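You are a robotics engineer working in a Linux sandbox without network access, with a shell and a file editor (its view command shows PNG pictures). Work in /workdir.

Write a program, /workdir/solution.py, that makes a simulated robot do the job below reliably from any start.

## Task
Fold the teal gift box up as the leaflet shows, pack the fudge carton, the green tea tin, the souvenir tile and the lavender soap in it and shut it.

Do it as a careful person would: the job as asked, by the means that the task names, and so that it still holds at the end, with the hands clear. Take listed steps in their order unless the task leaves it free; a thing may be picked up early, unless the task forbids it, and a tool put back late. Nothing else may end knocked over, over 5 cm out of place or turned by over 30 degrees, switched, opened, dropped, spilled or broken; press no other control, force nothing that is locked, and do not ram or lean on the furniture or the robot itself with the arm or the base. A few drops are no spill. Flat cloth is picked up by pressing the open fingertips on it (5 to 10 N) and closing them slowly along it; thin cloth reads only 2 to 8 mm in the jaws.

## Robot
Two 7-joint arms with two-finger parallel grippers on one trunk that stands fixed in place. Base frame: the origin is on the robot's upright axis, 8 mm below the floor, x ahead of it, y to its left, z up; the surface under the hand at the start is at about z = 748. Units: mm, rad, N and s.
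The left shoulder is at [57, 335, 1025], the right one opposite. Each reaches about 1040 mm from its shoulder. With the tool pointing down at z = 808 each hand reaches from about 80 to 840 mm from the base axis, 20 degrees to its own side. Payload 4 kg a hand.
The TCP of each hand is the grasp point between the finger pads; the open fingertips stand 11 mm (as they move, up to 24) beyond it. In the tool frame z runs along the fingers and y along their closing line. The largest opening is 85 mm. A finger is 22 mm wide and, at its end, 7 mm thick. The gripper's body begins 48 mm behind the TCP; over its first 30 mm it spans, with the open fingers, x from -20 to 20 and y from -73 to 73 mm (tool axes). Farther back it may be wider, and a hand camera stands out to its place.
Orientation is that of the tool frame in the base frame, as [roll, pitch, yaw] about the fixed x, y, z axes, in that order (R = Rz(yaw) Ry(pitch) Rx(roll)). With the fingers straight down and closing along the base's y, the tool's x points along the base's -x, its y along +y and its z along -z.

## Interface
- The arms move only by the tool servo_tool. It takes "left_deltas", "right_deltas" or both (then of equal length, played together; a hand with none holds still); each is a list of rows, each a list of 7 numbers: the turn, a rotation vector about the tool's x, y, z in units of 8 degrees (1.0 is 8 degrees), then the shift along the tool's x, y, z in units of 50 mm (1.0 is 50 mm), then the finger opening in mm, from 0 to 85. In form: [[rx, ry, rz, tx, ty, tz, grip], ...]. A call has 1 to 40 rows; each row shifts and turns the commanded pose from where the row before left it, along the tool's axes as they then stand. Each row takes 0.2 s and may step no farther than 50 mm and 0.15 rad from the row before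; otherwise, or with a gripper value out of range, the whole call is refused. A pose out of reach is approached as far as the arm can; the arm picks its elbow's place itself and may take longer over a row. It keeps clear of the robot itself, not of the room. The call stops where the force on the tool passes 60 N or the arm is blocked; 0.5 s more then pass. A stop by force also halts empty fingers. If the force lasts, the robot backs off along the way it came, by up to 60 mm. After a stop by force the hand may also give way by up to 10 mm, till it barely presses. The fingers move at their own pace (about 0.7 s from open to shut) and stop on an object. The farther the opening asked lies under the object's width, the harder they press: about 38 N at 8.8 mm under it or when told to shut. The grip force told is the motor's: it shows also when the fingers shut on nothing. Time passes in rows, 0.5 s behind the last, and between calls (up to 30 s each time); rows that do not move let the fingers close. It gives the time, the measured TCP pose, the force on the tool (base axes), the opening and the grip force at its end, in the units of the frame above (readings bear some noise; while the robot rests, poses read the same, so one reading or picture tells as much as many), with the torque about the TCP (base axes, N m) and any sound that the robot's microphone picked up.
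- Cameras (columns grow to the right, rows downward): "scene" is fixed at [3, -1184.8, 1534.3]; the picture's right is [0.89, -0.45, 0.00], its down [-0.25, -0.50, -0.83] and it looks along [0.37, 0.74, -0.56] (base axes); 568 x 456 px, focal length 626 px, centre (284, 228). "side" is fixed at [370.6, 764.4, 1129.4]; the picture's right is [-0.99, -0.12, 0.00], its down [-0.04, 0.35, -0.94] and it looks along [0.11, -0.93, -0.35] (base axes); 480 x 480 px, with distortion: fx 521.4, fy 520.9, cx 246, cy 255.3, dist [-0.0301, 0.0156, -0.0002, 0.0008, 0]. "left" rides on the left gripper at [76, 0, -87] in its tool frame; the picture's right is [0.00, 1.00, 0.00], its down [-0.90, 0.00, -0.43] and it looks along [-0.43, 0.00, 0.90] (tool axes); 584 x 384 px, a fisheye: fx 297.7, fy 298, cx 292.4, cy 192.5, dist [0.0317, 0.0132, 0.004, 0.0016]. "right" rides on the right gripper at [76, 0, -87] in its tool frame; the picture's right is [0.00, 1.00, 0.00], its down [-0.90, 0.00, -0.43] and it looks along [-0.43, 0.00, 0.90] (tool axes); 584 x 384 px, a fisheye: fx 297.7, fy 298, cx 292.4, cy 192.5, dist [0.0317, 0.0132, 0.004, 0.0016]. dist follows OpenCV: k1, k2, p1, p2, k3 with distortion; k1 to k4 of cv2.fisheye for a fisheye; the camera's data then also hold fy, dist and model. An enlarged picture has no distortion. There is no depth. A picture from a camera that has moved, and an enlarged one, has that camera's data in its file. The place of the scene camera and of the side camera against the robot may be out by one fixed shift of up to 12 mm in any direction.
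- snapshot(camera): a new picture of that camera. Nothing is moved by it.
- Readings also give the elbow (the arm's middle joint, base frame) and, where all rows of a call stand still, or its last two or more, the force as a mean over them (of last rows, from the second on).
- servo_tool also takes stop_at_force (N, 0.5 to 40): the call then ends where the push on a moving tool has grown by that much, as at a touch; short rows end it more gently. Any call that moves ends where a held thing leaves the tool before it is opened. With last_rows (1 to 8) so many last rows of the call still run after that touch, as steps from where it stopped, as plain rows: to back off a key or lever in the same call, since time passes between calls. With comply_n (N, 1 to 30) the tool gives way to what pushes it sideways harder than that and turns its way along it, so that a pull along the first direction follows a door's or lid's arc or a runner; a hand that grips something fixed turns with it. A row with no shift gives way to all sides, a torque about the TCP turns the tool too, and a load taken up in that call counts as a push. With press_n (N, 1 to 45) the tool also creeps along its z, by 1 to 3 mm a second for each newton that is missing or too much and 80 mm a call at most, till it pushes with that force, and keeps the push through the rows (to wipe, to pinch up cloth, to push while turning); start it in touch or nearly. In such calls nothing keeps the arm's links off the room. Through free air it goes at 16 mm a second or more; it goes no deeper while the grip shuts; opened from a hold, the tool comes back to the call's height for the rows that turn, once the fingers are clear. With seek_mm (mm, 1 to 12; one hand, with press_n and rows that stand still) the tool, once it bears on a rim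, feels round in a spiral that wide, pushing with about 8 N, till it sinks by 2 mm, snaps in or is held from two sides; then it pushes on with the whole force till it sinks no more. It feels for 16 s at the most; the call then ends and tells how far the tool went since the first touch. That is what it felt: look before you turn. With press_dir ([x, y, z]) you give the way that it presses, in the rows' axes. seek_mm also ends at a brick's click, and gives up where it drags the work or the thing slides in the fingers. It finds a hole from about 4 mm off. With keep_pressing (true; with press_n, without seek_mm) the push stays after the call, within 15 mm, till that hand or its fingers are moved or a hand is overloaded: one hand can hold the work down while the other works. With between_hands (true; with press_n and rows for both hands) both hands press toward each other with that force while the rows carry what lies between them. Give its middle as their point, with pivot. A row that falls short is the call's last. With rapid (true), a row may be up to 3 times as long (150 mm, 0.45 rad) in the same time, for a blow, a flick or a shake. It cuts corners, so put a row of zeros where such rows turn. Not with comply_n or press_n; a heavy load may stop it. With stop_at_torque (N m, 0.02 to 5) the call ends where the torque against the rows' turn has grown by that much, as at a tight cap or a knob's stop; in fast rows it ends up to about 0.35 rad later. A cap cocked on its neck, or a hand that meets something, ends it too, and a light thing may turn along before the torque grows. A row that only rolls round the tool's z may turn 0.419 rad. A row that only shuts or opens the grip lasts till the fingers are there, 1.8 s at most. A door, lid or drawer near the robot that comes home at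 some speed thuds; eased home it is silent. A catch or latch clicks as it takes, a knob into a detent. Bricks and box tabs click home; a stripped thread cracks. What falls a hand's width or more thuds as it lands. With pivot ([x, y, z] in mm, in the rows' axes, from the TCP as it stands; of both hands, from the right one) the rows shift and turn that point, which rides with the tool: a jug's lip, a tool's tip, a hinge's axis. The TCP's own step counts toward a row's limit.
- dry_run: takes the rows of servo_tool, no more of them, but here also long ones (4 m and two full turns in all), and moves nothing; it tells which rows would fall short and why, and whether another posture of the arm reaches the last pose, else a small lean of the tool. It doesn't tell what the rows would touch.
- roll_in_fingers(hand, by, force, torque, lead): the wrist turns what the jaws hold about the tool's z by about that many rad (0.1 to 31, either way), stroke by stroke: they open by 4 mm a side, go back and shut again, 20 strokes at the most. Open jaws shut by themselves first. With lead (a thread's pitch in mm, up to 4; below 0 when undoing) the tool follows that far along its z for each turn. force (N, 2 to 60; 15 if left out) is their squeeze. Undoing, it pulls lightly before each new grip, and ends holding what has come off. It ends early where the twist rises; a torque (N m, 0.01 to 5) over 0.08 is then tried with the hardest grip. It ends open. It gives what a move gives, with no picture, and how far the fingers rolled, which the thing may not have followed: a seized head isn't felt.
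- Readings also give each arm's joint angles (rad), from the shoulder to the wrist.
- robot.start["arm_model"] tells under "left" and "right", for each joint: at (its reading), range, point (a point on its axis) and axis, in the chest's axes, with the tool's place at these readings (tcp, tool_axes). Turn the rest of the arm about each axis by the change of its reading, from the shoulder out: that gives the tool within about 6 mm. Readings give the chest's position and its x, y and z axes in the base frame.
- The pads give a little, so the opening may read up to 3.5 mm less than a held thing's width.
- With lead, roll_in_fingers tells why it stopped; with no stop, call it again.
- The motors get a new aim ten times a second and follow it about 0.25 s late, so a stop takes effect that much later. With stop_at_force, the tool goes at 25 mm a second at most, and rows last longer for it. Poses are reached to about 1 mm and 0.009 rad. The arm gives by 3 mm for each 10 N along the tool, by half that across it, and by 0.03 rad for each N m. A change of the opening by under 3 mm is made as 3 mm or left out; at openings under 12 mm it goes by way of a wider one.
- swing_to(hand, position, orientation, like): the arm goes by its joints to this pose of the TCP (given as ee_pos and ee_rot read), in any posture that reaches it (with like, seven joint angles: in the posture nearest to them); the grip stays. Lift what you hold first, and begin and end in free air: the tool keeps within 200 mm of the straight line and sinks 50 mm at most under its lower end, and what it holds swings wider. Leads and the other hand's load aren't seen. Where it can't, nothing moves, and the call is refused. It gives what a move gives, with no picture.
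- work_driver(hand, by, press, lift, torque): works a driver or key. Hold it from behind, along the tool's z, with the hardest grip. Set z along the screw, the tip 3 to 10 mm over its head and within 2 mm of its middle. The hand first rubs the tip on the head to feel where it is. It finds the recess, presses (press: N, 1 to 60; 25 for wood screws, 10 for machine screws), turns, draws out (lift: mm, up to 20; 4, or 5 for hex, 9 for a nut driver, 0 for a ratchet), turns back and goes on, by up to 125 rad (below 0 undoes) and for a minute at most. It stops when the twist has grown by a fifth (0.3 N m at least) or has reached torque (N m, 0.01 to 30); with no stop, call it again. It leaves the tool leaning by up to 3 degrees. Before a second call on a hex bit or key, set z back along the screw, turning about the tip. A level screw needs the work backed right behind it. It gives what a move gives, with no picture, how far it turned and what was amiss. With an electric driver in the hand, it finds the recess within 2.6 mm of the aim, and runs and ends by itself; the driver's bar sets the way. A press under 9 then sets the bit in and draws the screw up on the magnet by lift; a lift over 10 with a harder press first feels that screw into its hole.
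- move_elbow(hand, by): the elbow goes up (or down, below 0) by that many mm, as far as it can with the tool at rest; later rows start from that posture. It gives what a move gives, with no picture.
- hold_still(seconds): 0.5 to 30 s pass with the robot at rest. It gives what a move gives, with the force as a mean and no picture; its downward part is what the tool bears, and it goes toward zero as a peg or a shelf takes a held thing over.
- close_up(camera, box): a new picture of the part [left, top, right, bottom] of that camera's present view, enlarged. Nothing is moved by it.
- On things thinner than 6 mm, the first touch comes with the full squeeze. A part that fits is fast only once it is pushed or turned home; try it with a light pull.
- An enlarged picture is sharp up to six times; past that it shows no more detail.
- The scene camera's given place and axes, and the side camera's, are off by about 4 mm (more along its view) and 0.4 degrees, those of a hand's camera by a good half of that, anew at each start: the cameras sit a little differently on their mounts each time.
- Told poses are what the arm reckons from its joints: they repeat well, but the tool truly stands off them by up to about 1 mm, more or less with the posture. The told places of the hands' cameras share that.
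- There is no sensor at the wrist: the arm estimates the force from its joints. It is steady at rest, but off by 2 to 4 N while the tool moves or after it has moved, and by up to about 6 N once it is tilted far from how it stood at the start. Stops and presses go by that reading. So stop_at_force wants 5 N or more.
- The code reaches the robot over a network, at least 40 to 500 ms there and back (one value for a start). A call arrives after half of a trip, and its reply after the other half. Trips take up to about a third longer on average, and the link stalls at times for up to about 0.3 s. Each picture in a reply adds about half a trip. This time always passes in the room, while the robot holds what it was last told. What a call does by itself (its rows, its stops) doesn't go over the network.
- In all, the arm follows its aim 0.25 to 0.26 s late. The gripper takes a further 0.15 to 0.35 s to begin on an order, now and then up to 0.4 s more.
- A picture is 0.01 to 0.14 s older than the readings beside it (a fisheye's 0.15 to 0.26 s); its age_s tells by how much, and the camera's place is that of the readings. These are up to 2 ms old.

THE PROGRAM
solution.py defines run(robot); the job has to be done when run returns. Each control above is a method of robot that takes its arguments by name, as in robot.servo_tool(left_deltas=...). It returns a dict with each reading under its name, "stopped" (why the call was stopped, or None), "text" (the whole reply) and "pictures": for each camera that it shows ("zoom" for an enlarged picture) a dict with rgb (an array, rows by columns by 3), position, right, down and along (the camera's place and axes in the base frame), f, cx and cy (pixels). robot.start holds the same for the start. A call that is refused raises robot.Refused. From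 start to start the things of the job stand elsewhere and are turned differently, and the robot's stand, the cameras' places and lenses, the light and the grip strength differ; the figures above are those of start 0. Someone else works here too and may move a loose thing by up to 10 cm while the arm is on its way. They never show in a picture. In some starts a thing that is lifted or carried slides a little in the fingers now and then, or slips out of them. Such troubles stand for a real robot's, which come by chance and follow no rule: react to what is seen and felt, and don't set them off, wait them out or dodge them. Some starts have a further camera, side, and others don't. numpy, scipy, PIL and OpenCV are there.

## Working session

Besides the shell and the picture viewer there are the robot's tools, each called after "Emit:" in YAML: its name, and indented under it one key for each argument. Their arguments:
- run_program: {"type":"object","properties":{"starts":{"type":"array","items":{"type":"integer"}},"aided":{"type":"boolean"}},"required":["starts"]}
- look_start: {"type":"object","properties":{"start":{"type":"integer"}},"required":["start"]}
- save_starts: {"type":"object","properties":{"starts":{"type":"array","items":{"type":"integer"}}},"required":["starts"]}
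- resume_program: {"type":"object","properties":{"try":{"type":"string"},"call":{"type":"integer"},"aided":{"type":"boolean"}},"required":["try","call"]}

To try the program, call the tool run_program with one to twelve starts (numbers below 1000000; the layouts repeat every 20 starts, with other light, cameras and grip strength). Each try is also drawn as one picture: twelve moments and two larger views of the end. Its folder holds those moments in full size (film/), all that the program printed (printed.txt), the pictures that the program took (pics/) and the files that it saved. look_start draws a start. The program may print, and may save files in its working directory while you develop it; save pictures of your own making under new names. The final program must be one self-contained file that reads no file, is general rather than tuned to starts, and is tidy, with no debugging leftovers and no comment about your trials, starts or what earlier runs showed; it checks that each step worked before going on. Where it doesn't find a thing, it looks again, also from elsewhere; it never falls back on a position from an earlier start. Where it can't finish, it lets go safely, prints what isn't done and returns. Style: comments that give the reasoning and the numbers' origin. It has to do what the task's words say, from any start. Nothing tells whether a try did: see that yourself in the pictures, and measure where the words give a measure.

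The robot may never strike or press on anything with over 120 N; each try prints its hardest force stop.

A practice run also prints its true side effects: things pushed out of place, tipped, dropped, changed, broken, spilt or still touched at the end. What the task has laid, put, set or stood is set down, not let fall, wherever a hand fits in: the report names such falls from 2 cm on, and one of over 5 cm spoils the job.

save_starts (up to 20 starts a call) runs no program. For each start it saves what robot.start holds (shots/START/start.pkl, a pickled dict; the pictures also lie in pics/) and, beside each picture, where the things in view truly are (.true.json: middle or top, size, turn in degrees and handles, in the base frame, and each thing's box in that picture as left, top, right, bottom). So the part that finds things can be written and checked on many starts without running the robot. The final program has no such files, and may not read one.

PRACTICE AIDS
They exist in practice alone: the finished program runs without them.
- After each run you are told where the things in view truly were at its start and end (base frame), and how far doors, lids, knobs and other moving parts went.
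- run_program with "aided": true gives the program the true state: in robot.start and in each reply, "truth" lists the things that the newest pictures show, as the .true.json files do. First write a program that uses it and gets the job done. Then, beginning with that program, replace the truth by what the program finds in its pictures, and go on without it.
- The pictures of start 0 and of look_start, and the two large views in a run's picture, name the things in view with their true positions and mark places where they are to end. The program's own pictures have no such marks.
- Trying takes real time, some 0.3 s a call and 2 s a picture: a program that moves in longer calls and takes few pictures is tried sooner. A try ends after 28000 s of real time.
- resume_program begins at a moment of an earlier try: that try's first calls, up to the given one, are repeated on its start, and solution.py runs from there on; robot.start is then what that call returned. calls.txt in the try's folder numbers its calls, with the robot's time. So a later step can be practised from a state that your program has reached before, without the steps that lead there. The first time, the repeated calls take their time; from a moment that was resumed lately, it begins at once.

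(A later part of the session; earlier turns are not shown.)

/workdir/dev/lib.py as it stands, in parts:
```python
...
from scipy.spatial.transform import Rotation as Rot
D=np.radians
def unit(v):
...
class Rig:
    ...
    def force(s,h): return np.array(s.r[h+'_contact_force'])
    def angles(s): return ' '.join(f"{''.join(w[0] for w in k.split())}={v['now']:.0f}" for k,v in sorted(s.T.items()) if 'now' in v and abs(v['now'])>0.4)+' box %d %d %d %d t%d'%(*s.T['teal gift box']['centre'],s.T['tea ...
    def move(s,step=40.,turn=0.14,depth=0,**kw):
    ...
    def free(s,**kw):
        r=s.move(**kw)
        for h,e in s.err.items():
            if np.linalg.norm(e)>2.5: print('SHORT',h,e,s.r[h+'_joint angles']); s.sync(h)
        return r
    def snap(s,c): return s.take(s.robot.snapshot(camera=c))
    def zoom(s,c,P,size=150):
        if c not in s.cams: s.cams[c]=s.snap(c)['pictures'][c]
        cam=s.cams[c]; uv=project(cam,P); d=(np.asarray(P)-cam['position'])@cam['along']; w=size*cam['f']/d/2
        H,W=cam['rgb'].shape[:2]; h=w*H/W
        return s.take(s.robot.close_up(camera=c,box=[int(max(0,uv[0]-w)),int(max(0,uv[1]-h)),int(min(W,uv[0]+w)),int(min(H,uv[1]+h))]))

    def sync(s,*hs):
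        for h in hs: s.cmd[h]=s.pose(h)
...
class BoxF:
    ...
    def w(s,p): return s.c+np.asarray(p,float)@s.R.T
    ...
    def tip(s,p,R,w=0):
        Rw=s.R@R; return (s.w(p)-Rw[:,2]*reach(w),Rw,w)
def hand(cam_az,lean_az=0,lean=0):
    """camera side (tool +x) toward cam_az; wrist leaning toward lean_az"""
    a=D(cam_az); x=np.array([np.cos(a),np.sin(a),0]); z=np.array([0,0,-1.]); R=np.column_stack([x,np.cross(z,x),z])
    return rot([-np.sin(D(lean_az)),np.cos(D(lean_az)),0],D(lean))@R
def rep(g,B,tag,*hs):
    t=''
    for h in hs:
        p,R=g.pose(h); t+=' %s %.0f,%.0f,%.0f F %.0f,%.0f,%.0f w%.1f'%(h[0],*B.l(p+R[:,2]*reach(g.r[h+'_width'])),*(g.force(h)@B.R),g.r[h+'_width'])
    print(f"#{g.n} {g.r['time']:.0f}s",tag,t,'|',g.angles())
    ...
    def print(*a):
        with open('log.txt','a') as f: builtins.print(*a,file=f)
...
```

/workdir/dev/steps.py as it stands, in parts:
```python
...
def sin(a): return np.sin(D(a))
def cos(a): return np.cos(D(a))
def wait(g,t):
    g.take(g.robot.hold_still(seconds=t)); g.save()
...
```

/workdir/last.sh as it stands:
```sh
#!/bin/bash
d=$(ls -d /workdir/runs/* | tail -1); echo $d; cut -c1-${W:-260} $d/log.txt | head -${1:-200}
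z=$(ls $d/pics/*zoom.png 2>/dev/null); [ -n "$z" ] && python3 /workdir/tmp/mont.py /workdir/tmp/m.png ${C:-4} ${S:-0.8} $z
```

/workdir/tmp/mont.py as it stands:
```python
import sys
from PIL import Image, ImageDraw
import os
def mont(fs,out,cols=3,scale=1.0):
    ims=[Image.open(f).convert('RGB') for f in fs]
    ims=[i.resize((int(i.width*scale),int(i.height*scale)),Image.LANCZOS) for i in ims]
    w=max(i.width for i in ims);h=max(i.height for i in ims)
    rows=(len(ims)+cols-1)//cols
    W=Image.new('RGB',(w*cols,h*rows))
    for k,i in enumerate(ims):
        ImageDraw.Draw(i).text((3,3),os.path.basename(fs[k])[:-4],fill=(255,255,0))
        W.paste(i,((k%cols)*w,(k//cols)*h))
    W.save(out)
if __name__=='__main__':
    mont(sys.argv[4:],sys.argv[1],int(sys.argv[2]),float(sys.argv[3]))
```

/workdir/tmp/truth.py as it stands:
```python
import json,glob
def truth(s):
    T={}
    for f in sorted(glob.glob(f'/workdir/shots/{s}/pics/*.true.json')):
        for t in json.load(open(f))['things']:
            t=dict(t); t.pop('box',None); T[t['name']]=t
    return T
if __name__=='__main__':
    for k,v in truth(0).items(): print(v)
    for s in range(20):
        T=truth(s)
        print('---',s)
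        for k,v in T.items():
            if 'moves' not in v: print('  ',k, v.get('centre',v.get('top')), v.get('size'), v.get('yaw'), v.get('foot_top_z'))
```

Emit:
run_program:
  starts: [11,7,10]
  aided: true

```text
start 11: the program ran to its end; ended at 185 s after 76 calls; force stops 0; side effects: gr box is still touched; gr box front is still touched; gr box inner is still touched; picture: runs/022_start11/film.png
truly, at the start (base frame, mm): teal gift box middle [467.0, 40.0, 740.0], turned -178.0 degrees; fudge carton middle [498.0, 310.0, 749.0], turned -111.0 degrees; teal gift box inside top [467.0, 38.0, 742.0], turned -178.0 degrees; green tea tin middle [289.0, 285.0, 749.0], turned -66.0 degrees; souvenir tile middle [628.0, 226.0, 747.0], turned 78.0 degrees; lavender soap middle [474.0, -396.0, 749.0], turned 43.0 degrees; teal gift box inner wall middle [460.0, 215.0, 740.0], turned to -0.0 degrees (shut 90.0, open 0.0); teal gift box wall top middle [461.0, 185.0, 740.0], turned to -0.0 degrees (shut 90.0, open 0.0); teal gift box front wall middle [462.0, 154.0, 740.0], turned to -0.0 degrees (shut 90.0, open 0.0); teal gift box lid middle [476.0, -184.0, 740.0], turned to 0.0 degrees (shut 90.0, open 0.0); teal gift box back wall middle [472.0, -75.0, 740.0], turned to -0.0 degrees (shut 90.0, open 0.0); teal gift box right lid wing middle [368.0, -192.0, 740.0], turned to 0.0 degrees (shut 90.0, open 0.0); teal gift box right back ear middle [353.0, -78.0, 740.0], turned to 0.0 degrees (shut 90.0, open 0.0); teal gift box left front ear middle [581.0, 157.0, 740.0], turned to -0.0 degrees (shut 90.0, open 0.0); teal gift box right front ear middle [343.0, 147.0, 740.0], turned to -0.0 degrees (shut 90.0, open 0.0); teal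 gift box left lid wing middle [585.0, -183.0, 740.0], turned to 0.0 degrees (shut 90.0, open 0.0)
truly, at the end (base frame, mm): teal gift box middle [472.0, 39.0, 740.0], turned -177.0 degrees; fudge carton middle [498.0, 310.0, 749.0], turned -111.0 degrees; teal gift box inside top [472.0, 38.0, 742.0], turned -177.0 degrees; green tea tin middle [289.0, 285.0, 749.0], turned -66.0 degrees; souvenir tile middle [628.0, 226.0, 747.0], turned 78.0 degrees; lavender soap middle [474.0, -396.0, 749.0], turned 43.0 degrees; teal gift box wall top middle [467.0, 123.0, 795.0], turned to 95.4 degrees (shut 90.0, open 0.0); teal gift box inner wall middle [468.0, 111.0, 769.0], turned to 65.4 degrees (shut 90.0, open 0.0); teal gift box front wall middle [467.0, 126.0, 768.0], turned to 88.9 degrees (shut 90.0, open 0.0); teal gift box back wall middle [477.0, -75.0, 740.0], turned to 0.0 degrees (shut 90.0, open 0.0); teal gift box left front ear middle [529.0, 126.0, 768.0], turned to 89.6 degrees (shut 90.0, open 0.0); teal gift box left back ear middle [576.0, -67.0, 768.0], turned to -14.3 degrees (shut 90.0, open 0.0); teal gift box left side middle [563.0, 44.0, 768.0], turned to 90.6 degrees (shut 90.0, open 0.0); teal gift box right front ear middle [347.0, 146.0, 743.0], turned to -0.1 degrees (shut 90.0, open 0.0); teal gift box right back ear middle [359.0, -79.0, 743.0], turned to 1.2 degrees (shut 90.0, open 0.0); teal gift box right side middle [353.0, 33.0, 743.0], turned to 5.0 degrees (shut 90.0, open 0.0)
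truly, parts that move: teal gift box inner wall turns from 90 (shut) to 0 (open) degrees: -0 at the start, -3.5 to 65.4 on the way, 65.4 at the end; teal gift box wall top turns from 90 (shut) to 0 (open) degrees: -0 at the start, -0 to 99 on the way, 95.4 at the end; teal gift box front wall turns from 90 (shut) to 0 (open) degrees: -0 at the start, -0 to 90.6 on the way, 88.9 at the end; teal gift box lid turns from 90 (shut) to 0 (open) degrees: 0 at the start, -0.3 to 0 on the way, -0 at the end; teal gift box back wall turns from 90 (shut) to 0 (open) degrees: -0 at the start, -0 to 1 on the way, 0 at the end; teal gift box right lid wing turns from 90 (shut) to 0 (open) degrees: 0 at the start, 0 to 0 on the way, 0 at the end; teal gift box right back ear turns from 90 (shut) to 0 (open) degrees: 0 at the start, 0 to 1.2 on the way, 1.2 at the end; teal gift box left front ear turns from 90 (shut) to 0 (open) degrees: -0 at the start, -31.5 to 145.4 on the way, 89.6 at the end

start 7: the program ran to its end; ended at 192 s after 75 calls; force stops 0; side effects: gr box is still touched; gr box front is still touched; gr box inner is still touched; picture: runs/022_start7/film.png
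truly, at the start (base frame, mm): teal gift box middle [415.0, 56.0, 747.0], turned -179.0 degrees; fudge carton middle [367.0, 354.0, 755.0], turned 56.0 degrees; teal gift box inside top [415.0, 54.0, 748.0], turned -179.0 degrees; green tea tin middle [621.0, 294.0, 756.0], turned 114.0 degrees; souvenir tile middle [516.0, 304.0, 753.0], turned 115.0 degrees; lavender soap middle [543.0, -505.0, 755.0], turned -20.0 degrees; teal gift box back wall middle [416.0, -58.0, 747.0], turned to -0.0 degrees (shut 90.0, open 0.0); teal gift box left back ear middle [535.0, -55.0, 747.0], turned to 0.0 degrees (shut 90.0, open 0.0); teal gift box lid middle [418.0, -167.0, 747.0], turned to 0.0 degrees (shut 90.0, open 0.0); teal gift box left lid wing middle [526.0, -170.0, 747.0], turned to 0.0 degrees (shut 90.0, open 0.0); teal gift box inner wall middle [413.0, 231.0, 747.0], turned to -0.0 degrees (shut 90.0, open 0.0); teal gift box left side middle [534.0, 57.0, 747.0], turned to 0.0 degrees (shut 90.0, open 0.0); teal gift box wall top middle [413.0, 201.0, 747.0], turned to -0.0 degrees (shut 90.0, open 0.0); teal gift box right back ear middle [297.0, -58.0, 747.0], turned to 0.0 degrees (shut 90.0, open 0.0); teal gift box right lid wing middle [309.0, -172.0, 747.0], turned to 0.0 degrees (shut 90.0, open 0.0); teal gift box front wall middle [414.0, 170.0, 747.0], turned to -0.0 degrees (shut 90.0, open 0.0)
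truly, at the end (base frame, mm): teal gift box middle [425.0, 60.0, 747.0], turned 179.0 degrees; fudge carton middle [367.0, 354.0, 755.0], turned 56.0 degrees; teal gift box inside top [425.0, 59.0, 748.0], turned 179.0 degrees; green tea tin middle [621.0, 294.0, 756.0], turned 114.0 degrees; souvenir tile middle [516.0, 304.0, 753.0], turned 115.0 degrees; lavender soap middle [543.0, -505.0, 755.0], turned -20.0 degrees; teal gift box inner wall middle [426.0, 132.0, 776.0], turned to 65.6 degrees (shut 90.0, open 0.0); teal gift box wall top middle [426.0, 144.0, 801.0], turned to 95.2 degrees (shut 90.0, open 0.0); teal gift box front wall middle [426.0, 147.0, 774.0], turned to 88.9 degrees (shut 90.0, open 0.0); teal gift box back wall middle [424.0, -54.0, 747.0], turned to 0.0 degrees (shut 90.0, open 0.0); teal gift box left front ear middle [488.0, 143.0, 774.0], turned to 89.6 degrees (shut 90.0, open 0.0); teal gift box right front ear middle [364.0, 144.0, 774.0], turned to 89.6 degrees (shut 90.0, open 0.0); teal gift box left back ear middle [526.0, -51.0, 774.0], turned to -20.8 degrees (shut 90.0, open 0.0); teal gift box right back ear middle [326.0, -51.0, 774.0], turned to -13.9 degrees (shut 90.0, open 0.0); teal gift box left side middle [517.0, 59.0, 774.0], turned to 90.5 degrees (shut 90.0, open 0.0); teal gift box right side middle [334.0, 61.0, 774.0], turned to 90.5 degrees (shut 90.0, open 0.0)
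truly, parts that move: teal gift box back wall turns from 90 (shut) to 0 (open) degrees: -0 at the start, -0 to 0.6 on the way, 0 at the end; teal gift box left back ear turns from 90 (shut) to 0 (open) degrees: 0 at the start, -44.8 to 0 on the way, -20.8 at the end; teal gift box lid turns from 90 (shut) to 0 (open) degrees: 0 at the start, -0.1 to 0 on the way, -0 at the end; teal gift box left lid wing turns from 90 (shut) to 0 (open) degrees: 0 at the start, 0 to 0 on the way, 0 at the end; teal gift box inner wall turns from 90 (shut) to 0 (open) degrees: -0 at the start, -3.2 to 65.6 on the way, 65.6 at the end; teal gift box left side turns from 90 (shut) to 0 (open) degrees: 0 at the start, 0 to 151.1 on the way, 90.5 at the end; teal gift box wall top turns from 90 (shut) to 0 (open) degrees: -0 at the start, -0 to 98.3 on the way, 95.2 at the end; teal gift box right back ear turns from 90 (shut) to 0 (open) degrees: 0 at the start, -30.3 to 0.1 on the way, -13.9 at the end

start 10: the program crashed; ended at 98 s after 25 calls; force stops 1, the hardest at 60 N; side effects: gr box is still touched; picture: runs/022_start10/film.png
truly, at the start (base frame, mm): teal gift box middle [472.0, 142.0, 749.0], turned -176.0 degrees; fudge carton middle [545.0, 396.0, 757.0], turned -164.0 degrees; teal gift box inside top [472.0, 141.0, 750.0], turned -176.0 degrees; green tea tin middle [381.0, 403.0, 758.0], turned -12.0 degrees; souvenir tile middle [698.0, 368.0, 755.0], turned -12.0 degrees; lavender soap middle [510.0, -394.0, 757.0], turned 87.0 degrees; teal gift box lid middle [488.0, -80.0, 749.0], turned to 0.0 degrees (shut 90.0, open 0.0); teal gift box right lid wing middle [380.0, -92.0, 749.0], turned to 0.0 degrees (shut 90.0, open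 0.0); teal gift box back wall middle [480.0, 28.0, 749.0], turned to -0.0 degrees (shut 90.0, open 0.0); teal gift box lid flap middle [496.0, -185.0, 749.0], turned to 0.0 degrees (shut 90.0, open 0.0); teal gift box right back ear middle [361.0, 21.0, 749.0], turned to 0.0 degrees (shut 90.0, open 0.0); teal gift box inner wall middle [459.0, 317.0, 749.0], turned to -0.0 degrees (shut 90.0, open 0.0); teal gift box left lid wing middle [597.0, -76.0, 749.0], turned to 0.0 degrees (shut 90.0, open 0.0); teal gift box wall top middle [461.0, 287.0, 749.0], turned to -0.0 degrees (shut 90.0, open 0.0); teal gift box left back ear middle [599.0, 39.0, 749.0], turned to 0.0 degrees (shut 90.0, open 0.0); teal gift box front wall middle [464.0, 256.0, 749.0], turned to -0.0 degrees (shut 90.0, open 0.0)
truly, at the end (base frame, mm): teal gift box middle [474.0, 146.0, 749.0], turned -176.0 degrees; fudge carton middle [545.0, 396.0, 757.0], turned -164.0 degrees; teal gift box inside top [474.0, 144.0, 750.0], turned -176.0 degrees; green tea tin middle [381.0, 403.0, 758.0], turned -12.0 degrees; souvenir tile middle [698.0, 368.0, 755.0], turned -12.0 degrees; lavender soap middle [510.0, -394.0, 757.0], turned 87.0 degrees; teal gift box right side middle [355.0, 136.0, 749.0], turned to 0.0 degrees (shut 90.0, open 0.0); teal gift box back wall middle [483.0, 32.0, 749.0], turned to -0.0 degrees (shut 90.0, open 0.0); teal gift box left side middle [593.0, 155.0, 749.0], turned to 0.0 degrees (shut 90.0, open 0.0); teal gift box left back ear middle [601.0, 43.0, 749.0], turned to 0.0 degrees (shut 90.0, open 0.0); teal gift box right front ear middle [346.0, 249.0, 749.0], turned to 0.3 degrees (shut 90.0, open 0.0); teal gift box right back ear middle [364.0, 24.0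, 749.0], turned to 0.1 degrees (shut 90.0, open 0.0); teal gift box front wall middle [465.0, 260.0, 749.0], turned to 0.0 degrees (shut 90.0, open 0.0); teal gift box lid middle [491.0, -77.0, 749.0], turned to -0.0 degrees (shut 90.0, open 0.0); teal gift box left front ear middle [584.0, 267.0, 749.0], turned to 0.0 degrees (shut 90.0, open 0.0); teal gift box wall top middle [463.0, 291.0, 749.0], turned to -0.0 degrees (shut 90.0, open 0.0)
truly, parts that move: teal gift box lid turns from 90 (shut) to 0 (open) degrees: 0 at the start, 0 to 0 on the way, -0 at the end; teal gift box right lid wing turns from 90 (shut) to 0 (open) degrees: 0 at the start, 0 to 0 on the way, 0 at the end; teal gift box back wall turns from 90 (shut) to 0 (open) degrees: -0 at the start, -0 to -0 on the way, -0 at the end; teal gift box lid flap turns from 90 (shut) to 0 (open) degrees: 0 at the start, 0 to 0 on the way, 0 at the end; teal gift box right back ear turns from 90 (shut) to 0 (open) degrees: 0 at the start, 0 to 0.1 on the way, 0.1 at the end; teal gift box inner wall turns from 90 (shut) to 0 (open) degrees: -0 at the start, -0 to -0 on the way, 0 at the end; teal gift box left lid wing turns from 90 (shut) to 0 (open) degrees: 0 at the start, 0 to 0 on the way, 0 at the end; teal gift box wall top turns from 90 (shut) to 0 (open) degrees: -0 at the start, -0 to -0 on the way, -0 at the end
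Traceback (most recent call last):
  File "solution.py", line 213, in run
    B=boxf(g,z); hold(g,B,-25,35); side(g,B,1)
                                   ~~~~^^^^^^^
  File "solution.py", line 153, in side
    g.move(**{h:[P(61,-1.5),P(55,-2),P(43,-3)]},step=4); rep(g,B,'edge',h)
    ~~~~~~^^^^^^^^^^^^^^^^^^^^^^^^^^^^^^^^^^^^^^^^^^^^^
  File "solution.py", line 84, in move
    if r['stopped'] and 'as was asked' not in r['stopped'] and 'left the tool' not in r['stopped']: raise RuntimeError(r['stopped'])
                                                                                                    ^^^^^^^^^^^^^^^^^^^^^^^^^^^^^^^^
RuntimeError: stopped in row 10 (left hand): the force on the tool passed its limit at 60 N (the readings are from after the stop); the commanded pose is now the measured one
```

```bash
cd /workdir; cat runs/022*/log.txt; for d in runs/023* runs/024*; do echo $d; grep -E "held|rel|shut|35|SHORT|NOTE" $d/log.txt; done; python3 tmp/mont.py tmp/m.png 4 .7 runs/02[234]*/pics/*zoom.png
```

```text
#2 6s hold  r 24,34,9 F 4,5,31 w42.3 |  box 472 142 749 -176 t0
NOTE ['left hand out of reach, approached as far as the arm can: row 8 (row
SHORT left [-106.4  238.4  231.4] [0.541, 1.178, 2.047, 1.456, -1.187, 2.053, -3.061]
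NOTE ['left hand out of reach, approached as far as the arm can: row 1 (row
NOTE ['left hand out of reach, approached as far as the arm can: row 4 (row
#7 17s edge  l -57,-264,216 F 0,1,1 w0.0 |  box 472 143 749 -176 t0
#8 21s 19  l -56,-269,237 F 3,2,1 w0.0 |  box 472 143 749 -176 t0
NOTE ['left hand out of reach, approached as far as the arm can: row 2 (row
#9 22s 35  l -57,-270,239 F 3,-0,1 w0.0 |  box 472 143 749 -176 t0
#12 32s over  l -92,-330,221 F 2,1,2 w0.0 |  box 473 143 749 -176 t0
#13 41s held  l -92,-330,221 F 2,1,2 w0.0 |  box 473 144 749 -176 t0
NOTE ['left hand out of reach, approached as far as the arm can: row 1 (row
#15 46s rel  |  box 473 144 749 -176 t0
NOTE ['stopped in row 5 (right hand): the held thing left the tool; the com
#19 52s hold  r -26,35,9 F 3,6,26 w42.0 |  box 473 144 749 -176 t0
SHORT left [227.1 608.4 156.6] [-0.312, 1.03, 1.213, 0.962, -0.969, 1.606, 0.038]
NOTE ['stops so far: 1, the hardest at 60 N', 'stopped in row 10 (left hand
#2 5s hold  r 24,35,10 F 1,5,36 w43.2 |  box 467 40 740 -178 t0
#5 15s edge  l -156,-3,2 F -16,-1,1 w0.0 | ls=2 box 466 40 740 -177 t0
#6 18s 19  l -150,-3,23 F -14,-2,3 w0.0 | ls=25 box 465 41 740 -177 t0
#7 20s 35  l -139,-3,40 F -8,-2,4 w0.0 | ls=46 box 465 41 740 -177 t0
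#10 28s over  l -69,-1,27 F -4,-3,16 w0.0 | lbe=-17 lfe=-17 ls=143 box 465 41 740 -177 t0
#11 37s held  l -67,-1,25 F -2,-3,13 w0.0 | lbe=-31 lfe=-32 ls=148 box 465 41 740 -177 t0
#13 41s rel  | lbe=-14 lfe=-14 ls=87 box 465 41 740 -177 t0
NOTE ['stopped in row 5 (right hand): the held thing left the tool; the com
#17 46s hold  r -27,36,10 F 3,4,33 w42.8 | lbe=-14 lfe=-14 ls=87 box 465 41 740 -177 t0
SHORT left [-1.2 -0.4  2.8] [0.55, 0.686, -0.483, 2.053, 0.6, 0.546, 1.625]
#19 55s edge  l 154,-0,-0 F 14,-2,10 w0.0 | lbe=-14 lfe=-14 ls=87 box 468 42 740 -177 t0
#20 58s 19  l 148,-2,16 F 10,-2,-2 w0.0 | lbe=-14 lfe=-14 ls=87 rs=17 box 472 42 740 -178 t0
#21 60s 35  l 132,-1,35 F -0,1,-0 w0.0 | lbe=-14 lfe=-14 ls=87 rs=4 box 472 42 740 -178 t0
#24 69s over  l 62,0,16 F -2,-0,2 w0.0 | lbe=-14 lfe=-14 ls=87 rs=5 box 476 43 740 -179 t0
#25 77s held  l 63,-0,15 F -0,-0,1 w0.0 | lbe=-14 lfe=-14 ls=87 rs=5 box 476 43 740 -179 t0
#27 81s rel  | lbe=-14 lfe=-14 ls=87 rs=5 box 476 43 740 -179 t0
NOTE ['stopped in row 5 (right hand): the held thing left the tool; the com
#31 86s hold  r -1,55,11 F 1,3,30 w41.9 | lbe=-14 lfe=-14 ls=87 rs=5 box 474 42 740 -179 t0
#33 94s ear  l 55,-54,27 F -2,-0,2 w0.0 | lbe=-14 lfe=-14 ls=87 rs=5 box 474 42 740 -179 t0
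#35 103s rel  | lbe=-14 lfe=-14 ls=87 rs=5 box 474 42 740 -179 t0
#37 106s touch  l 100,-60,35 F -1,-1,1 w0.0 | lbe=-14 lfe=-14 ls=87 rs=5 box 474 42 740 -179 t0
#38 108s rel  | lbe=-14 lfe=-14 ls=87 rs=5 box 474 42 740 -179 t0
#40 114s ear  l -55,-54,26 F -1,-1,1 w0.0 | fw=1 iw=1 lbe=-14 lfe=145 ls=83 rbe=1 rs=5 wt=0 box 470 35 740 -177 t0
#42 122s rel  | fw=1 iw=1 lbe=-14 lfe=85 ls=82 rbe=1 rs=5 wt=0 box 471 37 740 -177 t0
#44 126s touch  l -100,-58,36 F -1,-1,0 w0.0 | fw=1 iw=1 lbe=-14 lfe=85 ls=89 rbe=1 rs=5 wt=0 box 471 37 740 -177 t0
#45 127s rel  | fw=1 iw=1 lbe=-14 lfe=85 ls=88 rbe=1 rs=5 wt=0 box 471 37 740 -177 t0
#48 135s edge  l -2,-212,11 F -1,-11,0 w0.0 | fw=3 iw=4 lbe=-14 lfe=85 ls=88 rbe=1 rs=5 wt=4 box 471 38 740 -177 t0
#50 140s bent  l -1,-152,58 F -1,-3,4 w0.0 | fw=9 iw=13 lbe=-14 lfe=85 ls=88 rbe=1 rs=5 wt=73 box 471 38 740 -177 t0
#52 144s rel  l -0,-188,79 F 0,-0,0 w0.0 | lbe=-14 lfe=85 ls=88 rbe=1 rs=5 wt=39 box 471 38 740 -177 t0
#54 149s pinch  l -1,-165,35 F 0,-1,2 w2.9 | fw=3 iw=3 lbe=-14 lfe=85 ls=88 rbe=1 rs=5 wt=48 box 471 39 740 -177 t0
#55 153s up  l -0,-76,95 F -3,-4,-4 w3.2 | bw=1 fw=89 iw=-4 lbe=-14 lfe=90 ls=86 rbe=1 rs=5 wt=24 box 471 39 742 -177 t1
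#59 162s rel  l -0,-129,123 F 1,-1,1 w60.8 | fw=49 iw=-1 lbe=-14 lfe=85 ls=86 rbe=1 rs=5 wt=33 box 471 40 740 -177 t0
#61 166s vert  l -0,-107,53 F -1,-2,1 w60.8 | fw=78 iw=2 lbe=-14 lfe=88 ls=86 rbe=1 rs=5 wt=46 box 471 40 740 -177 t0
#62 168s 60  l -0,-71,54 F 0,-3,1 w60.8 | fw=91 iw=5 lbe=-14 lfe=94 ls=86 rbe=1 rs=5 wt=57 box 471 40 740 -177 t0
NOTE ['stopped in row 7 (left hand): the held thing left the tool; the comm
#65 172s 90  l -0,-66,46 F 0,-1,2 w50.4 | fw=91 iw=11 lbe=-14 lfe=96 ls=88 rbe=1 rs=5 wt=81 box 471 39 740 -177 t0
#66 174s 124  l -0,-69,35 F -0,-3,7 w41.2 | fw=91 iw=23 lbe=-14 lfe=93 ls=91 rbe=1 rs=5 wt=99 box 471 39 740 -177 t0
#68 176s (27, 35)  l -1,-71,29 F 1,-4,5 w36.7 | fw=90 iw=34 lbe=-14 lfe=92 ls=91 rbe=1 rs=5 wt=99 box 472 39 740 -177 t0
NOTE ['stopped in row 3 (left hand): the held thing left the tool; the comm
#70 180s (22, 30)  l -0,-73,22 F -1,-1,2 w30.4 | fw=90 iw=50 lbe=-14 lfe=90 ls=91 rbe=1 rs=5 wt=98 box 471 37 740 -177 t0
#71 181s (18, 24)  l -0,-75,21 F -1,-1,6 w24.8 | fw=90 iw=57 lbe=-14 lfe=90 ls=91 rbe=1 rs=5 wt=98 box 471 37 740 -177 t0
#72 183s (16, 18)  l -0,-77,20 F 1,2,8 w22.3 | fw=89 iw=62 lbe=-14 lfe=90 ls=91 rbe=1 rs=5 wt=98 box 471 37 740 -177 t0
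#75 185s shut  l -1,-80,20 F 1,3,8 w21.6 | fw=89 iw=65 lbe=-14 lfe=90 ls=91 rbe=1 rs=5 wt=95 box 472 39 740 -177 t0
#2 6s hold  r 25,35,9 F 4,7,39 w44.3 |  box 415 56 747 -179 t0
#5 15s edge  l -156,-2,1 F -15,1,1 w0.0 | ls=1 box 414 57 747 -179 t0
#6 18s 19  l -150,-3,23 F -15,-2,1 w0.0 | ls=24 box 413 57 747 -179 t0
#7 20s 35  l -139,-3,40 F -11,-4,3 w0.0 | ls=46 box 413 57 747 -179 t0
#10 29s over  l -68,-0,27 F -5,-3,18 w0.0 | lbe=-18 lfe=-18 ls=144 box 413 58 747 -179 t0
#11 37s held  l -65,-0,23 F -4,-1,12 w0.0 | lbe=-45 lfe=-45 ls=151 box 413 58 747 -179 t0
#13 42s rel  | lbe=-21 lfe=-21 ls=89 box 413 58 747 -179 t0
NOTE ['stopped in row 5 (right hand): the held thing left the tool; the com
#17 48s hold  r -25,35,9 F 6,6,37 w43.6 | lbe=-21 lfe=-21 ls=89 box 413 58 747 -179 t0
#19 58s edge  l 154,-1,-0 F 18,-4,12 w0.0 | lbe=-21 lfe=-21 ls=89 box 416 58 747 -179 t0
#20 61s 19  l 148,-2,19 F 12,-3,-0 w0.0 | lbe=-21 lfe=-21 ls=89 rs=19 box 419 59 747 -179 t0
#21 63s 35  l 132,0,37 F 1,-1,0 w0.0 | lbe=-21 lfe=-21 ls=89 rs=8 box 419 59 747 -179 t0
#24 72s over  l 64,0,25 F 7,-4,21 w0.0 | lbe=-21 lfe=-21 ls=88 rbe=-18 rfe=-18 rs=144 box 427 58 747 -180 t0
#25 80s held  l 62,0,23 F 4,-2,16 w0.0 | lbe=-21 lfe=-21 ls=88 rbe=-30 rfe=-30 rs=148 box 427 58 747 -180 t0
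#27 84s rel  | lbe=-21 lfe=-21 ls=88 rbe=-14 rfe=-14 rs=87 box 427 58 747 -180 t0
NOTE ['stopped in row 5 (right hand): the held thing left the tool; the com
#31 90s hold  r -0,54,10 F 4,4,29 w42.5 | lbe=-21 lfe=-21 ls=88 rbe=-14 rfe=-14 rs=87 box 424 58 747 -180 t0
#33 99s ear  l 56,-55,29 F 1,-3,1 w0.0 | lbe=-21 lfe=-21 ls=88 rbe=-14 rfe=148 rs=82 wt=1 box 429 56 747 178 t0
#35 108s rel  | lbe=-21 lfe=-21 ls=88 rbe=-14 rfe=86 rs=82 wt=1 box 428 56 747 178 t0
#37 111s touch  l 100,-61,37 F 2,-1,1 w0.0 | lbe=-21 lfe=-21 ls=88 rbe=-14 rfe=86 rs=88 wt=1 box 428 57 747 179 t0
#38 113s rel  | lbe=-21 lfe=-21 ls=88 rbe=-14 rfe=86 rs=87 wt=1 box 428 57 747 179 t0
SHORT left [0.6 0.4 2.8] [0.185, 0.799, -0.23, 1.545, 0.223, 0.822, -0.497]
#40 119s ear  l -55,-55,26 F 0,-2,1 w0.0 | lbe=-21 lfe=139 ls=88 rbe=-14 rfe=86 rs=87 wt=1 box 428 57 747 179 t0
#42 128s rel  | lbe=-21 lfe=81 ls=86 rbe=-14 rfe=86 rs=87 wt=1 box 428 57 747 179 t0
#44 131s touch  l -105,-62,35 F -10,-4,2 w0.0 | lbe=-21 lfe=81 ls=92 rbe=-14 rfe=86 rs=87 wt=1 box 426 58 747 179 t0
#45 133s rel  | lbe=-21 lfe=81 ls=89 rbe=-14 rfe=86 rs=87 wt=1 box 426 58 747 179 t0
#48 141s edge  l 0,-212,10 F -1,-12,0 w0.0 | fw=3 iw=3 lbe=-21 lfe=81 ls=89 rbe=-14 rfe=86 rs=87 wt=4 box 426 58 747 179 t0
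#50 146s bent  l 1,-151,58 F 1,-6,4 w0.0 | fw=7 iw=13 lbe=-21 lfe=81 ls=89 rbe=-14 rfe=86 rs=87 wt=74 box 426 58 747 180 t0
#52 150s rel  l 1,-186,80 F 0,0,1 w0.0 | lbe=-21 lfe=81 ls=89 rbe=-14 rfe=86 rs=87 wt=40 box 426 58 747 180 t0
#54 156s pinch  l 0,-164,35 F -4,2,4 w2.9 | fw=2 iw=4 lbe=-21 lfe=81 ls=89 rbe=-14 rfe=86 rs=87 wt=48 box 426 58 747 180 t0
#55 160s up  l -0,-76,95 F -1,-6,-3 w2.9 | bw=1 fw=87 iw=-3 lbe=-21 lfe=89 ls=84 rbe=-14 rfe=89 rs=87 wt=25 box 426 58 747 180 t1
#59 170s rel  l 1,-128,122 F -0,-1,0 w60.5 | fw=48 lbe=-21 lfe=82 ls=84 rbe=-14 rfe=86 rs=87 wt=34 box 426 58 747 180 t0
#61 175s vert  l 1,-108,53 F -3,-2,3 w60.5 | fw=76 iw=2 lbe=-21 lfe=87 ls=83 rbe=-14 rfe=88 rs=87 wt=48 box 426 58 747 180 t0
#62 177s 60  l 1,-71,53 F -4,-2,5 w60.5 | fw=90 iw=5 lbe=-21 lfe=97 ls=83 rbe=-14 rfe=92 rs=87 wt=57 box 426 59 747 180 t0
#64 179s 90  l -0,-68,46 F -1,-3,5 w51.1 | fw=91 iw=12 lbe=-21 lfe=97 ls=88 rbe=-14 rfe=94 rs=88 wt=80 box 426 59 747 180 t0
#65 181s 124  l 0,-68,36 F -0,-4,7 w40.7 | fw=90 iw=24 lbe=-21 lfe=93 ls=90 rbe=-14 rfe=93 rs=90 wt=98 box 426 59 747 180 t0
#67 183s (27, 35)  l -1,-71,30 F 0,-3,9 w36.0 | fw=90 iw=34 lbe=-21 lfe=92 ls=90 rbe=-14 rfe=92 rs=90 wt=98 box 426 59 747 180 t0
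#68 184s (22, 30)  l -1,-73,26 F -1,-3,9 w31.7 | fw=90 iw=44 lbe=-21 lfe=91 ls=90 rbe=-14 rfe=92 rs=90 wt=98 box 426 59 747 180 t0
NOTE ['stopped in row 3 (left hand): the held thing left the tool; the comm
#70 187s (18, 24)  l -1,-76,19 F -1,-0,5 w25.6 | fw=90 iw=58 lbe=-21 lfe=90 ls=90 rbe=-14 rfe=90 rs=90 wt=98 box 426 59 747 180 t0
#71 188s (16, 18)  l -1,-78,19 F -1,1,9 w22.7 | fw=89 iw=63 lbe=-21 lfe=90 ls=90 rbe=-14 rfe=90 rs=90 wt=97 box 426 59 747 180 t0
#74 191s shut  l -0,-80,19 F -1,5,8 w22.3 | fw=89 iw=65 lbe=-21 lfe=90 ls=90 rbe=-14 rfe=90 rs=90 wt=95 box 425 60 747 179 t0
runs/023*
runs/024*grep: runs/023*/log.txt: No such file or directory
grep: runs/024*/log.txt: No such file or directory
```

View /workdir/tmp/m.png

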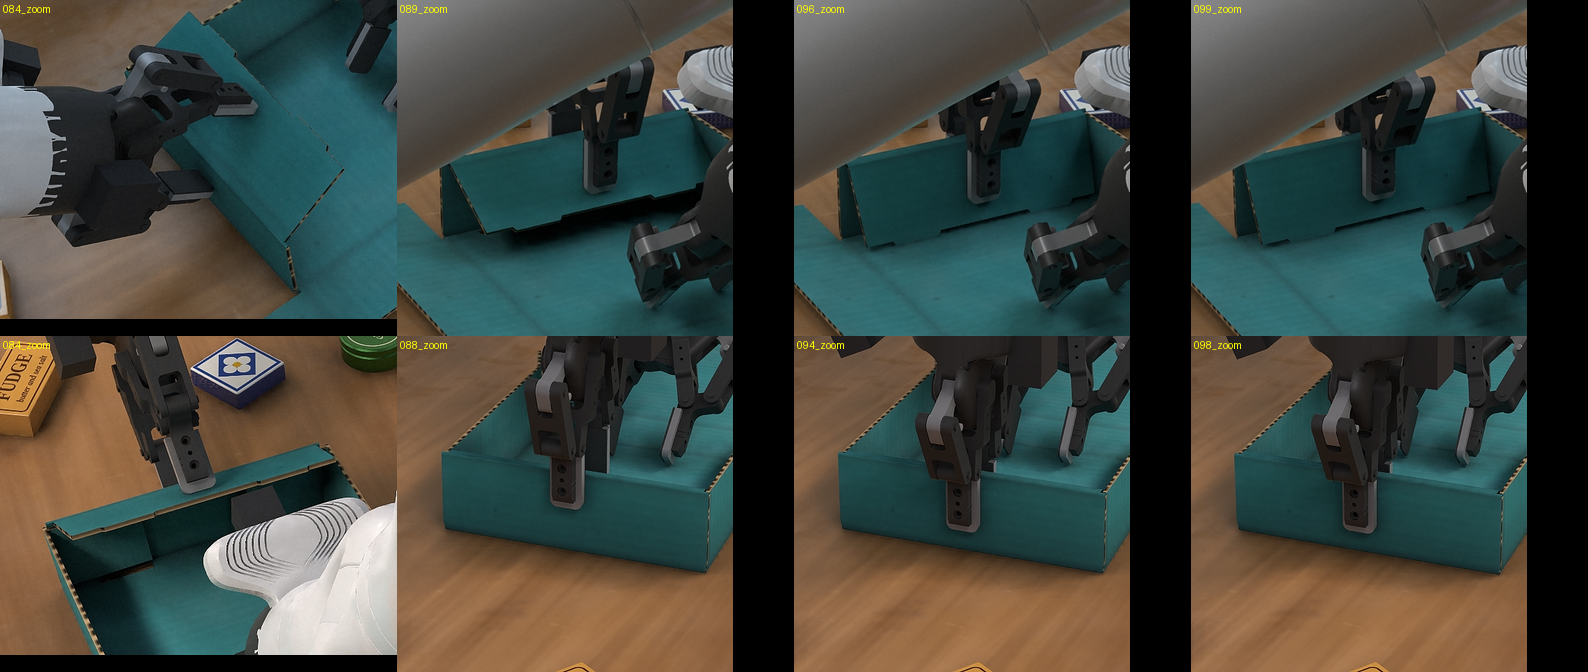

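```bash
cd /workdir
python3 - <<'EOF'
s=open('dev/lib.py').read()
s=s.replace("if np.linalg.norm(e)>2.5: print('SHORT',h,e,s.r[h+'_joint angles']); s.sync(h)","if np.linalg.norm(e)>4: print('SHORT',h,e,s.r[h+'_joint angles'])\n            if np.linalg.norm(e)>12: raise RuntimeError('short')")
open('dev/lib.py','w').write(s)
EOF
cat > dev/e8.py <<'EOF'
def run(robot):
    g=Rig(robot); B=BoxF([426,58,745],D(180)); h='left'
    def T(u,z,lean,w,grip=0): return B.tip(np.array([0,-(86.5+u),z])+w/2*np.array([0,cos(lean),sin(lean)]),hand(180,-90,lean),w)[:2]+(grip,)
    wait(g,1); rep(g,B,'w',h)
    for l,w in((6,18),(12,16),(6,12),(0,9.6)):
        g.move(left=T(1.5,19,l,w),turn=.05); rep(g,B,l,h)
    g.move(left=T(-9,19,0,30,30) if 0 else (None,None,30)); wait(g,.5); rep(g,B,'open',h)
    g.move(left=(g.cmd[h][0]+[0,0,70],None)); rep(g,B,'up',h)
    g.zoom('scene',B.w([0,-80,40]),260); g.snap('right')
EOF
cat dev/lib.py dev/steps.py dev/e8.py > solution.py; tail -3 runs/022_start7/calls.txt; python3 -c "
import sys; sys.path.insert(0,'tmp')
from truth import truth
print(truth(7)['teal gift box'])"
```

```text
73 189.9 s servo_tool
74 191.1 s hold_still
75 191.4 s close_up
{'name': 'teal gift box', 'centre': [415.0, 56.0, 747.0], 'size': [183.0, 173.0, 3.0], 'yaw': -179.0, 'tilt': 0, 'foot_top_z': [745.0, 748.0]}
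```

Emit:
resume_program:
  try: "022_start7"
  call: 74
  aided: true

```text
start 7: the program ran to its end; ended at 204 s after 11 calls; force stops 0; side effects: gr box is still touched; picture: runs/023_start7/film.png
truly, at the start (base frame, mm): teal gift box middle [415.0, 56.0, 747.0], turned -179.0 degrees; fudge carton middle [367.0, 354.0, 755.0], turned 56.0 degrees; teal gift box inside top [415.0, 54.0, 748.0], turned -179.0 degrees; green tea tin middle [621.0, 294.0, 756.0], turned 114.0 degrees; souvenir tile middle [516.0, 304.0, 753.0], turned 115.0 degrees; lavender soap middle [543.0, -505.0, 755.0], turned -20.0 degrees; teal gift box back wall middle [416.0, -58.0, 747.0], turned to -0.0 degrees (shut 90.0, open 0.0); teal gift box left back ear middle [535.0, -55.0, 747.0], turned to 0.0 degrees (shut 90.0, open 0.0); teal gift box lid middle [418.0, -167.0, 747.0], turned to 0.0 degrees (shut 90.0, open 0.0); teal gift box left lid wing middle [526.0, -170.0, 747.0], turned to 0.0 degrees (shut 90.0, open 0.0); teal gift box inner wall middle [413.0, 231.0, 747.0], turned to -0.0 degrees (shut 90.0, open 0.0); teal gift box left side middle [534.0, 57.0, 747.0], turned to 0.0 degrees (shut 90.0, open 0.0); teal gift box wall top middle [413.0, 201.0, 747.0], turned to -0.0 degrees (shut 90.0, open 0.0); teal gift box right back ear middle [297.0, -58.0, 747.0], turned to 0.0 degrees (shut 90.0, open 0.0); teal gift box right lid wing middle [309.0, -172.0, 747.0], turned to 0.0 degrees (shut 90.0, open 0.0); teal gift box front wall middle [414.0, 170.0, 747.0], turned to -0.0 degrees (shut 90.0, open 0.0)
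truly, at the end (base frame, mm): teal gift box middle [424.0, 63.0, 747.0], turned -180.0 degrees; fudge carton middle [367.0, 354.0, 755.0], turned 56.0 degrees; teal gift box inside top [424.0, 61.0, 748.0], turned -180.0 degrees; green tea tin middle [621.0, 294.0, 756.0], turned 114.0 degrees; souvenir tile middle [516.0, 304.0, 753.0], turned 115.0 degrees; lavender soap middle [543.0, -505.0, 755.0], turned -20.0 degrees; teal gift box back wall middle [424.0, -52.0, 747.0], turned to 0.0 degrees (shut 90.0, open 0.0); teal gift box inner wall middle [424.0, 155.0, 804.0], turned to 55.3 degrees (shut 90.0, open 0.0); teal gift box wall top middle [424.0, 182.0, 793.0], turned to 56.9 degrees (shut 90.0, open 0.0); teal gift box front wall middle [424.0, 166.0, 768.0], turned to 51.9 degrees (shut 90.0, open 0.0); teal gift box left front ear middle [486.0, 148.0, 775.0], turned to 86.5 degrees (shut 90.0, open 0.0); teal gift box right front ear middle [360.0, 147.0, 775.0], turned to 86.3 degrees (shut 90.0, open 0.0); teal gift box left back ear middle [527.0, -48.0, 774.0], turned to -20.8 degrees (shut 90.0, open 0.0); teal gift box right back ear middle [325.0, -50.0, 774.0], turned to -13.9 degrees (shut 90.0, open 0.0); teal gift box left side middle [516.0, 63.0, 774.0], turned to 88.9 degrees (shut 90.0, open 0.0); teal gift box right side middle [331.0, 62.0, 774.0], turned to 87.4 degrees (shut 90.0, open 0.0)
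truly, parts that move: teal gift box back wall turns from 90 (shut) to 0 (open) degrees: -0 at the start, -0 to 0.6 on the way, 0 at the end; teal gift box left back ear turns from 90 (shut) to 0 (open) degrees: 0 at the start, -44.8 to 0 on the way, -20.8 at the end; teal gift box lid turns from 90 (shut) to 0 (open) degrees: 0 at the start, -0.1 to 0 on the way, -0 at the end; teal gift box left lid wing turns from 90 (shut) to 0 (open) degrees: 0 at the start, 0 to 0 on the way, 0 at the end; teal gift box inner wall turns from 90 (shut) to 0 (open) degrees: -0 at the start, -3.2 to 98.7 on the way, 55.3 at the end; teal gift box left side turns from 90 (shut) to 0 (open) degrees: 0 at the start, 0 to 151.1 on the way, 88.9 at the end; teal gift box wall top turns from 90 (shut) to 0 (open) degrees: -0 at the start, -0 to 98.3 on the way, 56.9 at the end; teal gift box right back ear turns from 90 (shut) to 0 (open) degrees: 0 at the start, -30.3 to 0.1 on the way, -13.9 at the end
```

```bash
cd /workdir && C=4 S=.9 ./last.sh; d=$(ls -d runs/* | tail -1); python3 tmp/mont.py tmp/m.png 2 1 $(ls $d/pics/*zoom.png $d/pics/*right.png | tail -2)
```

```text
/workdir/runs/023_start7
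#1 193s w  l -2,-80,19 F -1,4,8 w22.0 | fw=89 iw=66 lbe=-21 lfe=90 ls=90 rbe=-14 rfe=90 rs=90 wt=95 box 425 60 747 179 t0
#2 194s 6  l -1,-82,19 F -3,1,7 w18.7 | fw=89 iw=81 lbe=-21 lfe=90 ls=90 rbe=-14 rfe=90 rs=90 wt=84 box 425 61 747 180 t0
#3 196s 12  l -0,-83,19 F -2,3,5 w16.6 | fw=89 iw=93 lbe=-21 lfe=90 ls=90 rbe=-14 rfe=90 rs=90 wt=77 box 424 61 747 180 t0
#4 198s 6  l -0,-84,20 F -2,2,6 w15.8 | fw=89 iw=94 lbe=-21 lfe=90 ls=90 rbe=-14 rfe=90 rs=90 wt=76 box 424 61 747 180 t0
#5 199s 0  l -0,-84,21 F 1,1,10 w15.5 | fw=89 iw=94 lbe=-21 lfe=90 ls=90 rbe=-14 rfe=90 rs=89 wt=76 box 424 61 747 180 t0
#7 202s open  l -1,-83,21 F -1,1,1 w30.2 | fw=88 iw=86 lbe=-21 lfe=90 ls=90 rbe=-14 rfe=90 rs=89 wt=72 box 424 61 747 180 t0
#8 203s up  l 0,-87,87 F -0,0,1 w29.5 | fw=52 iw=55 lbe=-21 lfe=86 ls=89 rbe=-14 rfe=86 rs=87 wt=57 box 424 63 747 -180 t0
```

View /workdir/tmp/m.png

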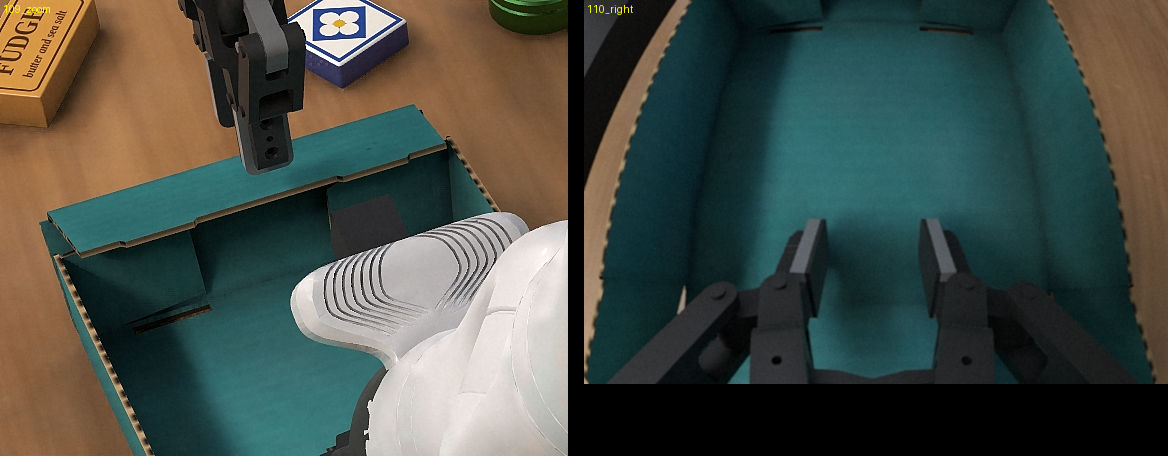

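```bash
cd /workdir && cat > dev/e8.py <<'EOF'
def run(robot):
    g=Rig(robot); B=BoxF([425,60,745],D(180)); h='left'
    def T(u,z,lean,w,grip=0): return B.tip(np.array([0,-(86.5+u),z])+w/2*np.array([0,cos(lean),sin(lean)]),hand(180,-90,lean),w)[:2]+(grip,)
    def R(t): rep(g,B,(t,g.r['left_finger_force']),h)
    g.move(left=T(2.5,19,0,32,32)); g.move(left=T(2.5,9,0,32,32),step=3); R('low')
    g.move(left=T(1.5,9,0,22)); wait(g,1); R('shut')
    g.zoom('right',B.w([45,-70,3]),70)
    for l,w in((4,18),(8,16),(4,12),(0,9.6),(-4,9.6),(4,9.6),(0,9.6)):
        g.move(left=T(1.5,10,l,w),turn=.05); R(l)
        if l==8: g.zoom('right',B.w([45,-70,3]),70)
    g.zoom('right',B.w([45,-70,3]),70)
EOF
sed -i "s/if 'now' in v and abs(v\['now'\])>0.4)/if 'now' in v and abs(v['now'])>0.4 and not any(x in k for x in HIDE))/; s/^D=np.radians/D=np.radians; HIDE=[]/" dev/lib.py; sed -i "2i\    HIDE.extend(['ear','side'])" dev/e8.py
cat dev/lib.py dev/steps.py dev/e8.py > solution.py
```

```text
(no output)
```

Emit:
resume_program:
  try: "022_start7"
  call: 74
  aided: true

```text
start 7: the program ran to its end; ended at 206 s after 15 calls; force stops 0; side effects: gr box is still touched; gr box front is still touched; gr box inner is still touched; picture: runs/024_start7/film.png
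truly, at the start (base frame, mm): teal gift box middle [415.0, 56.0, 747.0], turned -179.0 degrees; fudge carton middle [367.0, 354.0, 755.0], turned 56.0 degrees; teal gift box inside top [415.0, 54.0, 748.0], turned -179.0 degrees; green tea tin middle [621.0, 294.0, 756.0], turned 114.0 degrees; souvenir tile middle [516.0, 304.0, 753.0], turned 115.0 degrees; lavender soap middle [543.0, -505.0, 755.0], turned -20.0 degrees; teal gift box back wall middle [416.0, -58.0, 747.0], turned to -0.0 degrees (shut 90.0, open 0.0); teal gift box left back ear middle [535.0, -55.0, 747.0], turned to 0.0 degrees (shut 90.0, open 0.0); teal gift box lid middle [418.0, -167.0, 747.0], turned to 0.0 degrees (shut 90.0, open 0.0); teal gift box left lid wing middle [526.0, -170.0, 747.0], turned to 0.0 degrees (shut 90.0, open 0.0); teal gift box inner wall middle [413.0, 231.0, 747.0], turned to -0.0 degrees (shut 90.0, open 0.0); teal gift box left side middle [534.0, 57.0, 747.0], turned to 0.0 degrees (shut 90.0, open 0.0); teal gift box wall top middle [413.0, 201.0, 747.0], turned to -0.0 degrees (shut 90.0, open 0.0); teal gift box right back ear middle [297.0, -58.0, 747.0], turned to 0.0 degrees (shut 90.0, open 0.0); teal gift box right lid wing middle [309.0, -172.0, 747.0], turned to 0.0 degrees (shut 90.0, open 0.0); teal gift box front wall middle [414.0, 170.0, 747.0], turned to -0.0 degrees (shut 90.0, open 0.0)
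truly, at the end (base frame, mm): teal gift box middle [426.0, 64.0, 747.0], turned 180.0 degrees; fudge carton middle [367.0, 354.0, 755.0], turned 56.0 degrees; teal gift box inside top [426.0, 62.0, 749.0], turned 180.0 degrees; green tea tin middle [621.0, 294.0, 756.0], turned 114.0 degrees; souvenir tile middle [516.0, 304.0, 753.0], turned 115.0 degrees; lavender soap middle [543.0, -505.0, 755.0], turned -20.0 degrees; teal gift box inner wall middle [426.0, 144.0, 777.0], turned to 100.9 degrees (shut 90.0, open 0.0); teal gift box front wall middle [426.0, 150.0, 775.0], turned to 89.9 degrees (shut 90.0, open 0.0); teal gift box wall top middle [426.0, 147.0, 803.0], turned to 79.5 degrees (shut 90.0, open 0.0); teal gift box back wall middle [425.0, -51.0, 747.0], turned to 0.3 degrees (shut 90.0, open 0.0); teal gift box right front ear middle [363.0, 147.0, 776.0], turned to 89.6 degrees (shut 90.0, open 0.0); teal gift box left front ear middle [488.0, 147.0, 775.0], turned to 89.6 degrees (shut 90.0, open 0.0); teal gift box left back ear middle [527.0, -47.0, 774.0], turned to -20.8 degrees (shut 90.0, open 0.0); teal gift box right back ear middle [326.0, -48.0, 774.0], turned to -13.9 degrees (shut 90.0, open 0.0); teal gift box left side middle [517.0, 63.0, 775.0], turned to 90.4 degrees (shut 90.0, open 0.0); teal gift box right side middle [334.0, 64.0, 775.0], turned to 89.0 degrees (shut 90.0, open 0.0)
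truly, parts that move: teal gift box back wall turns from 90 (shut) to 0 (open) degrees: -0 at the start, -1 to 0.8 on the way, 0.3 at the end; teal gift box left back ear turns from 90 (shut) to 0 (open) degrees: 0 at the start, -20.8 to 0 on the way, -20.8 at the end; teal gift box lid turns from 90 (shut) to 0 (open) degrees: 0 at the start, 0 to 0 on the way, -0 at the end; teal gift box left lid wing turns from 90 (shut) to 0 (open) degrees: 0 at the start, 0 to 0 on the way, 0 at the end; teal gift box inner wall turns from 90 (shut) to 0 (open) degrees: -0 at the start, -0 to 110 on the way, 100.9 at the end; teal gift box left side turns from 90 (shut) to 0 (open) degrees: 0 at the start, 0 to 90.5 on the way, 90.4 at the end; teal gift box wall top turns from 90 (shut) to 0 (open) degrees: -0 at the start, -0 to 96.6 on the way, 79.5 at the end; teal gift box right back ear turns from 90 (shut) to 0 (open) degrees: 0 at the start, -13.9 to 0 on the way, -13.9 at the end
```

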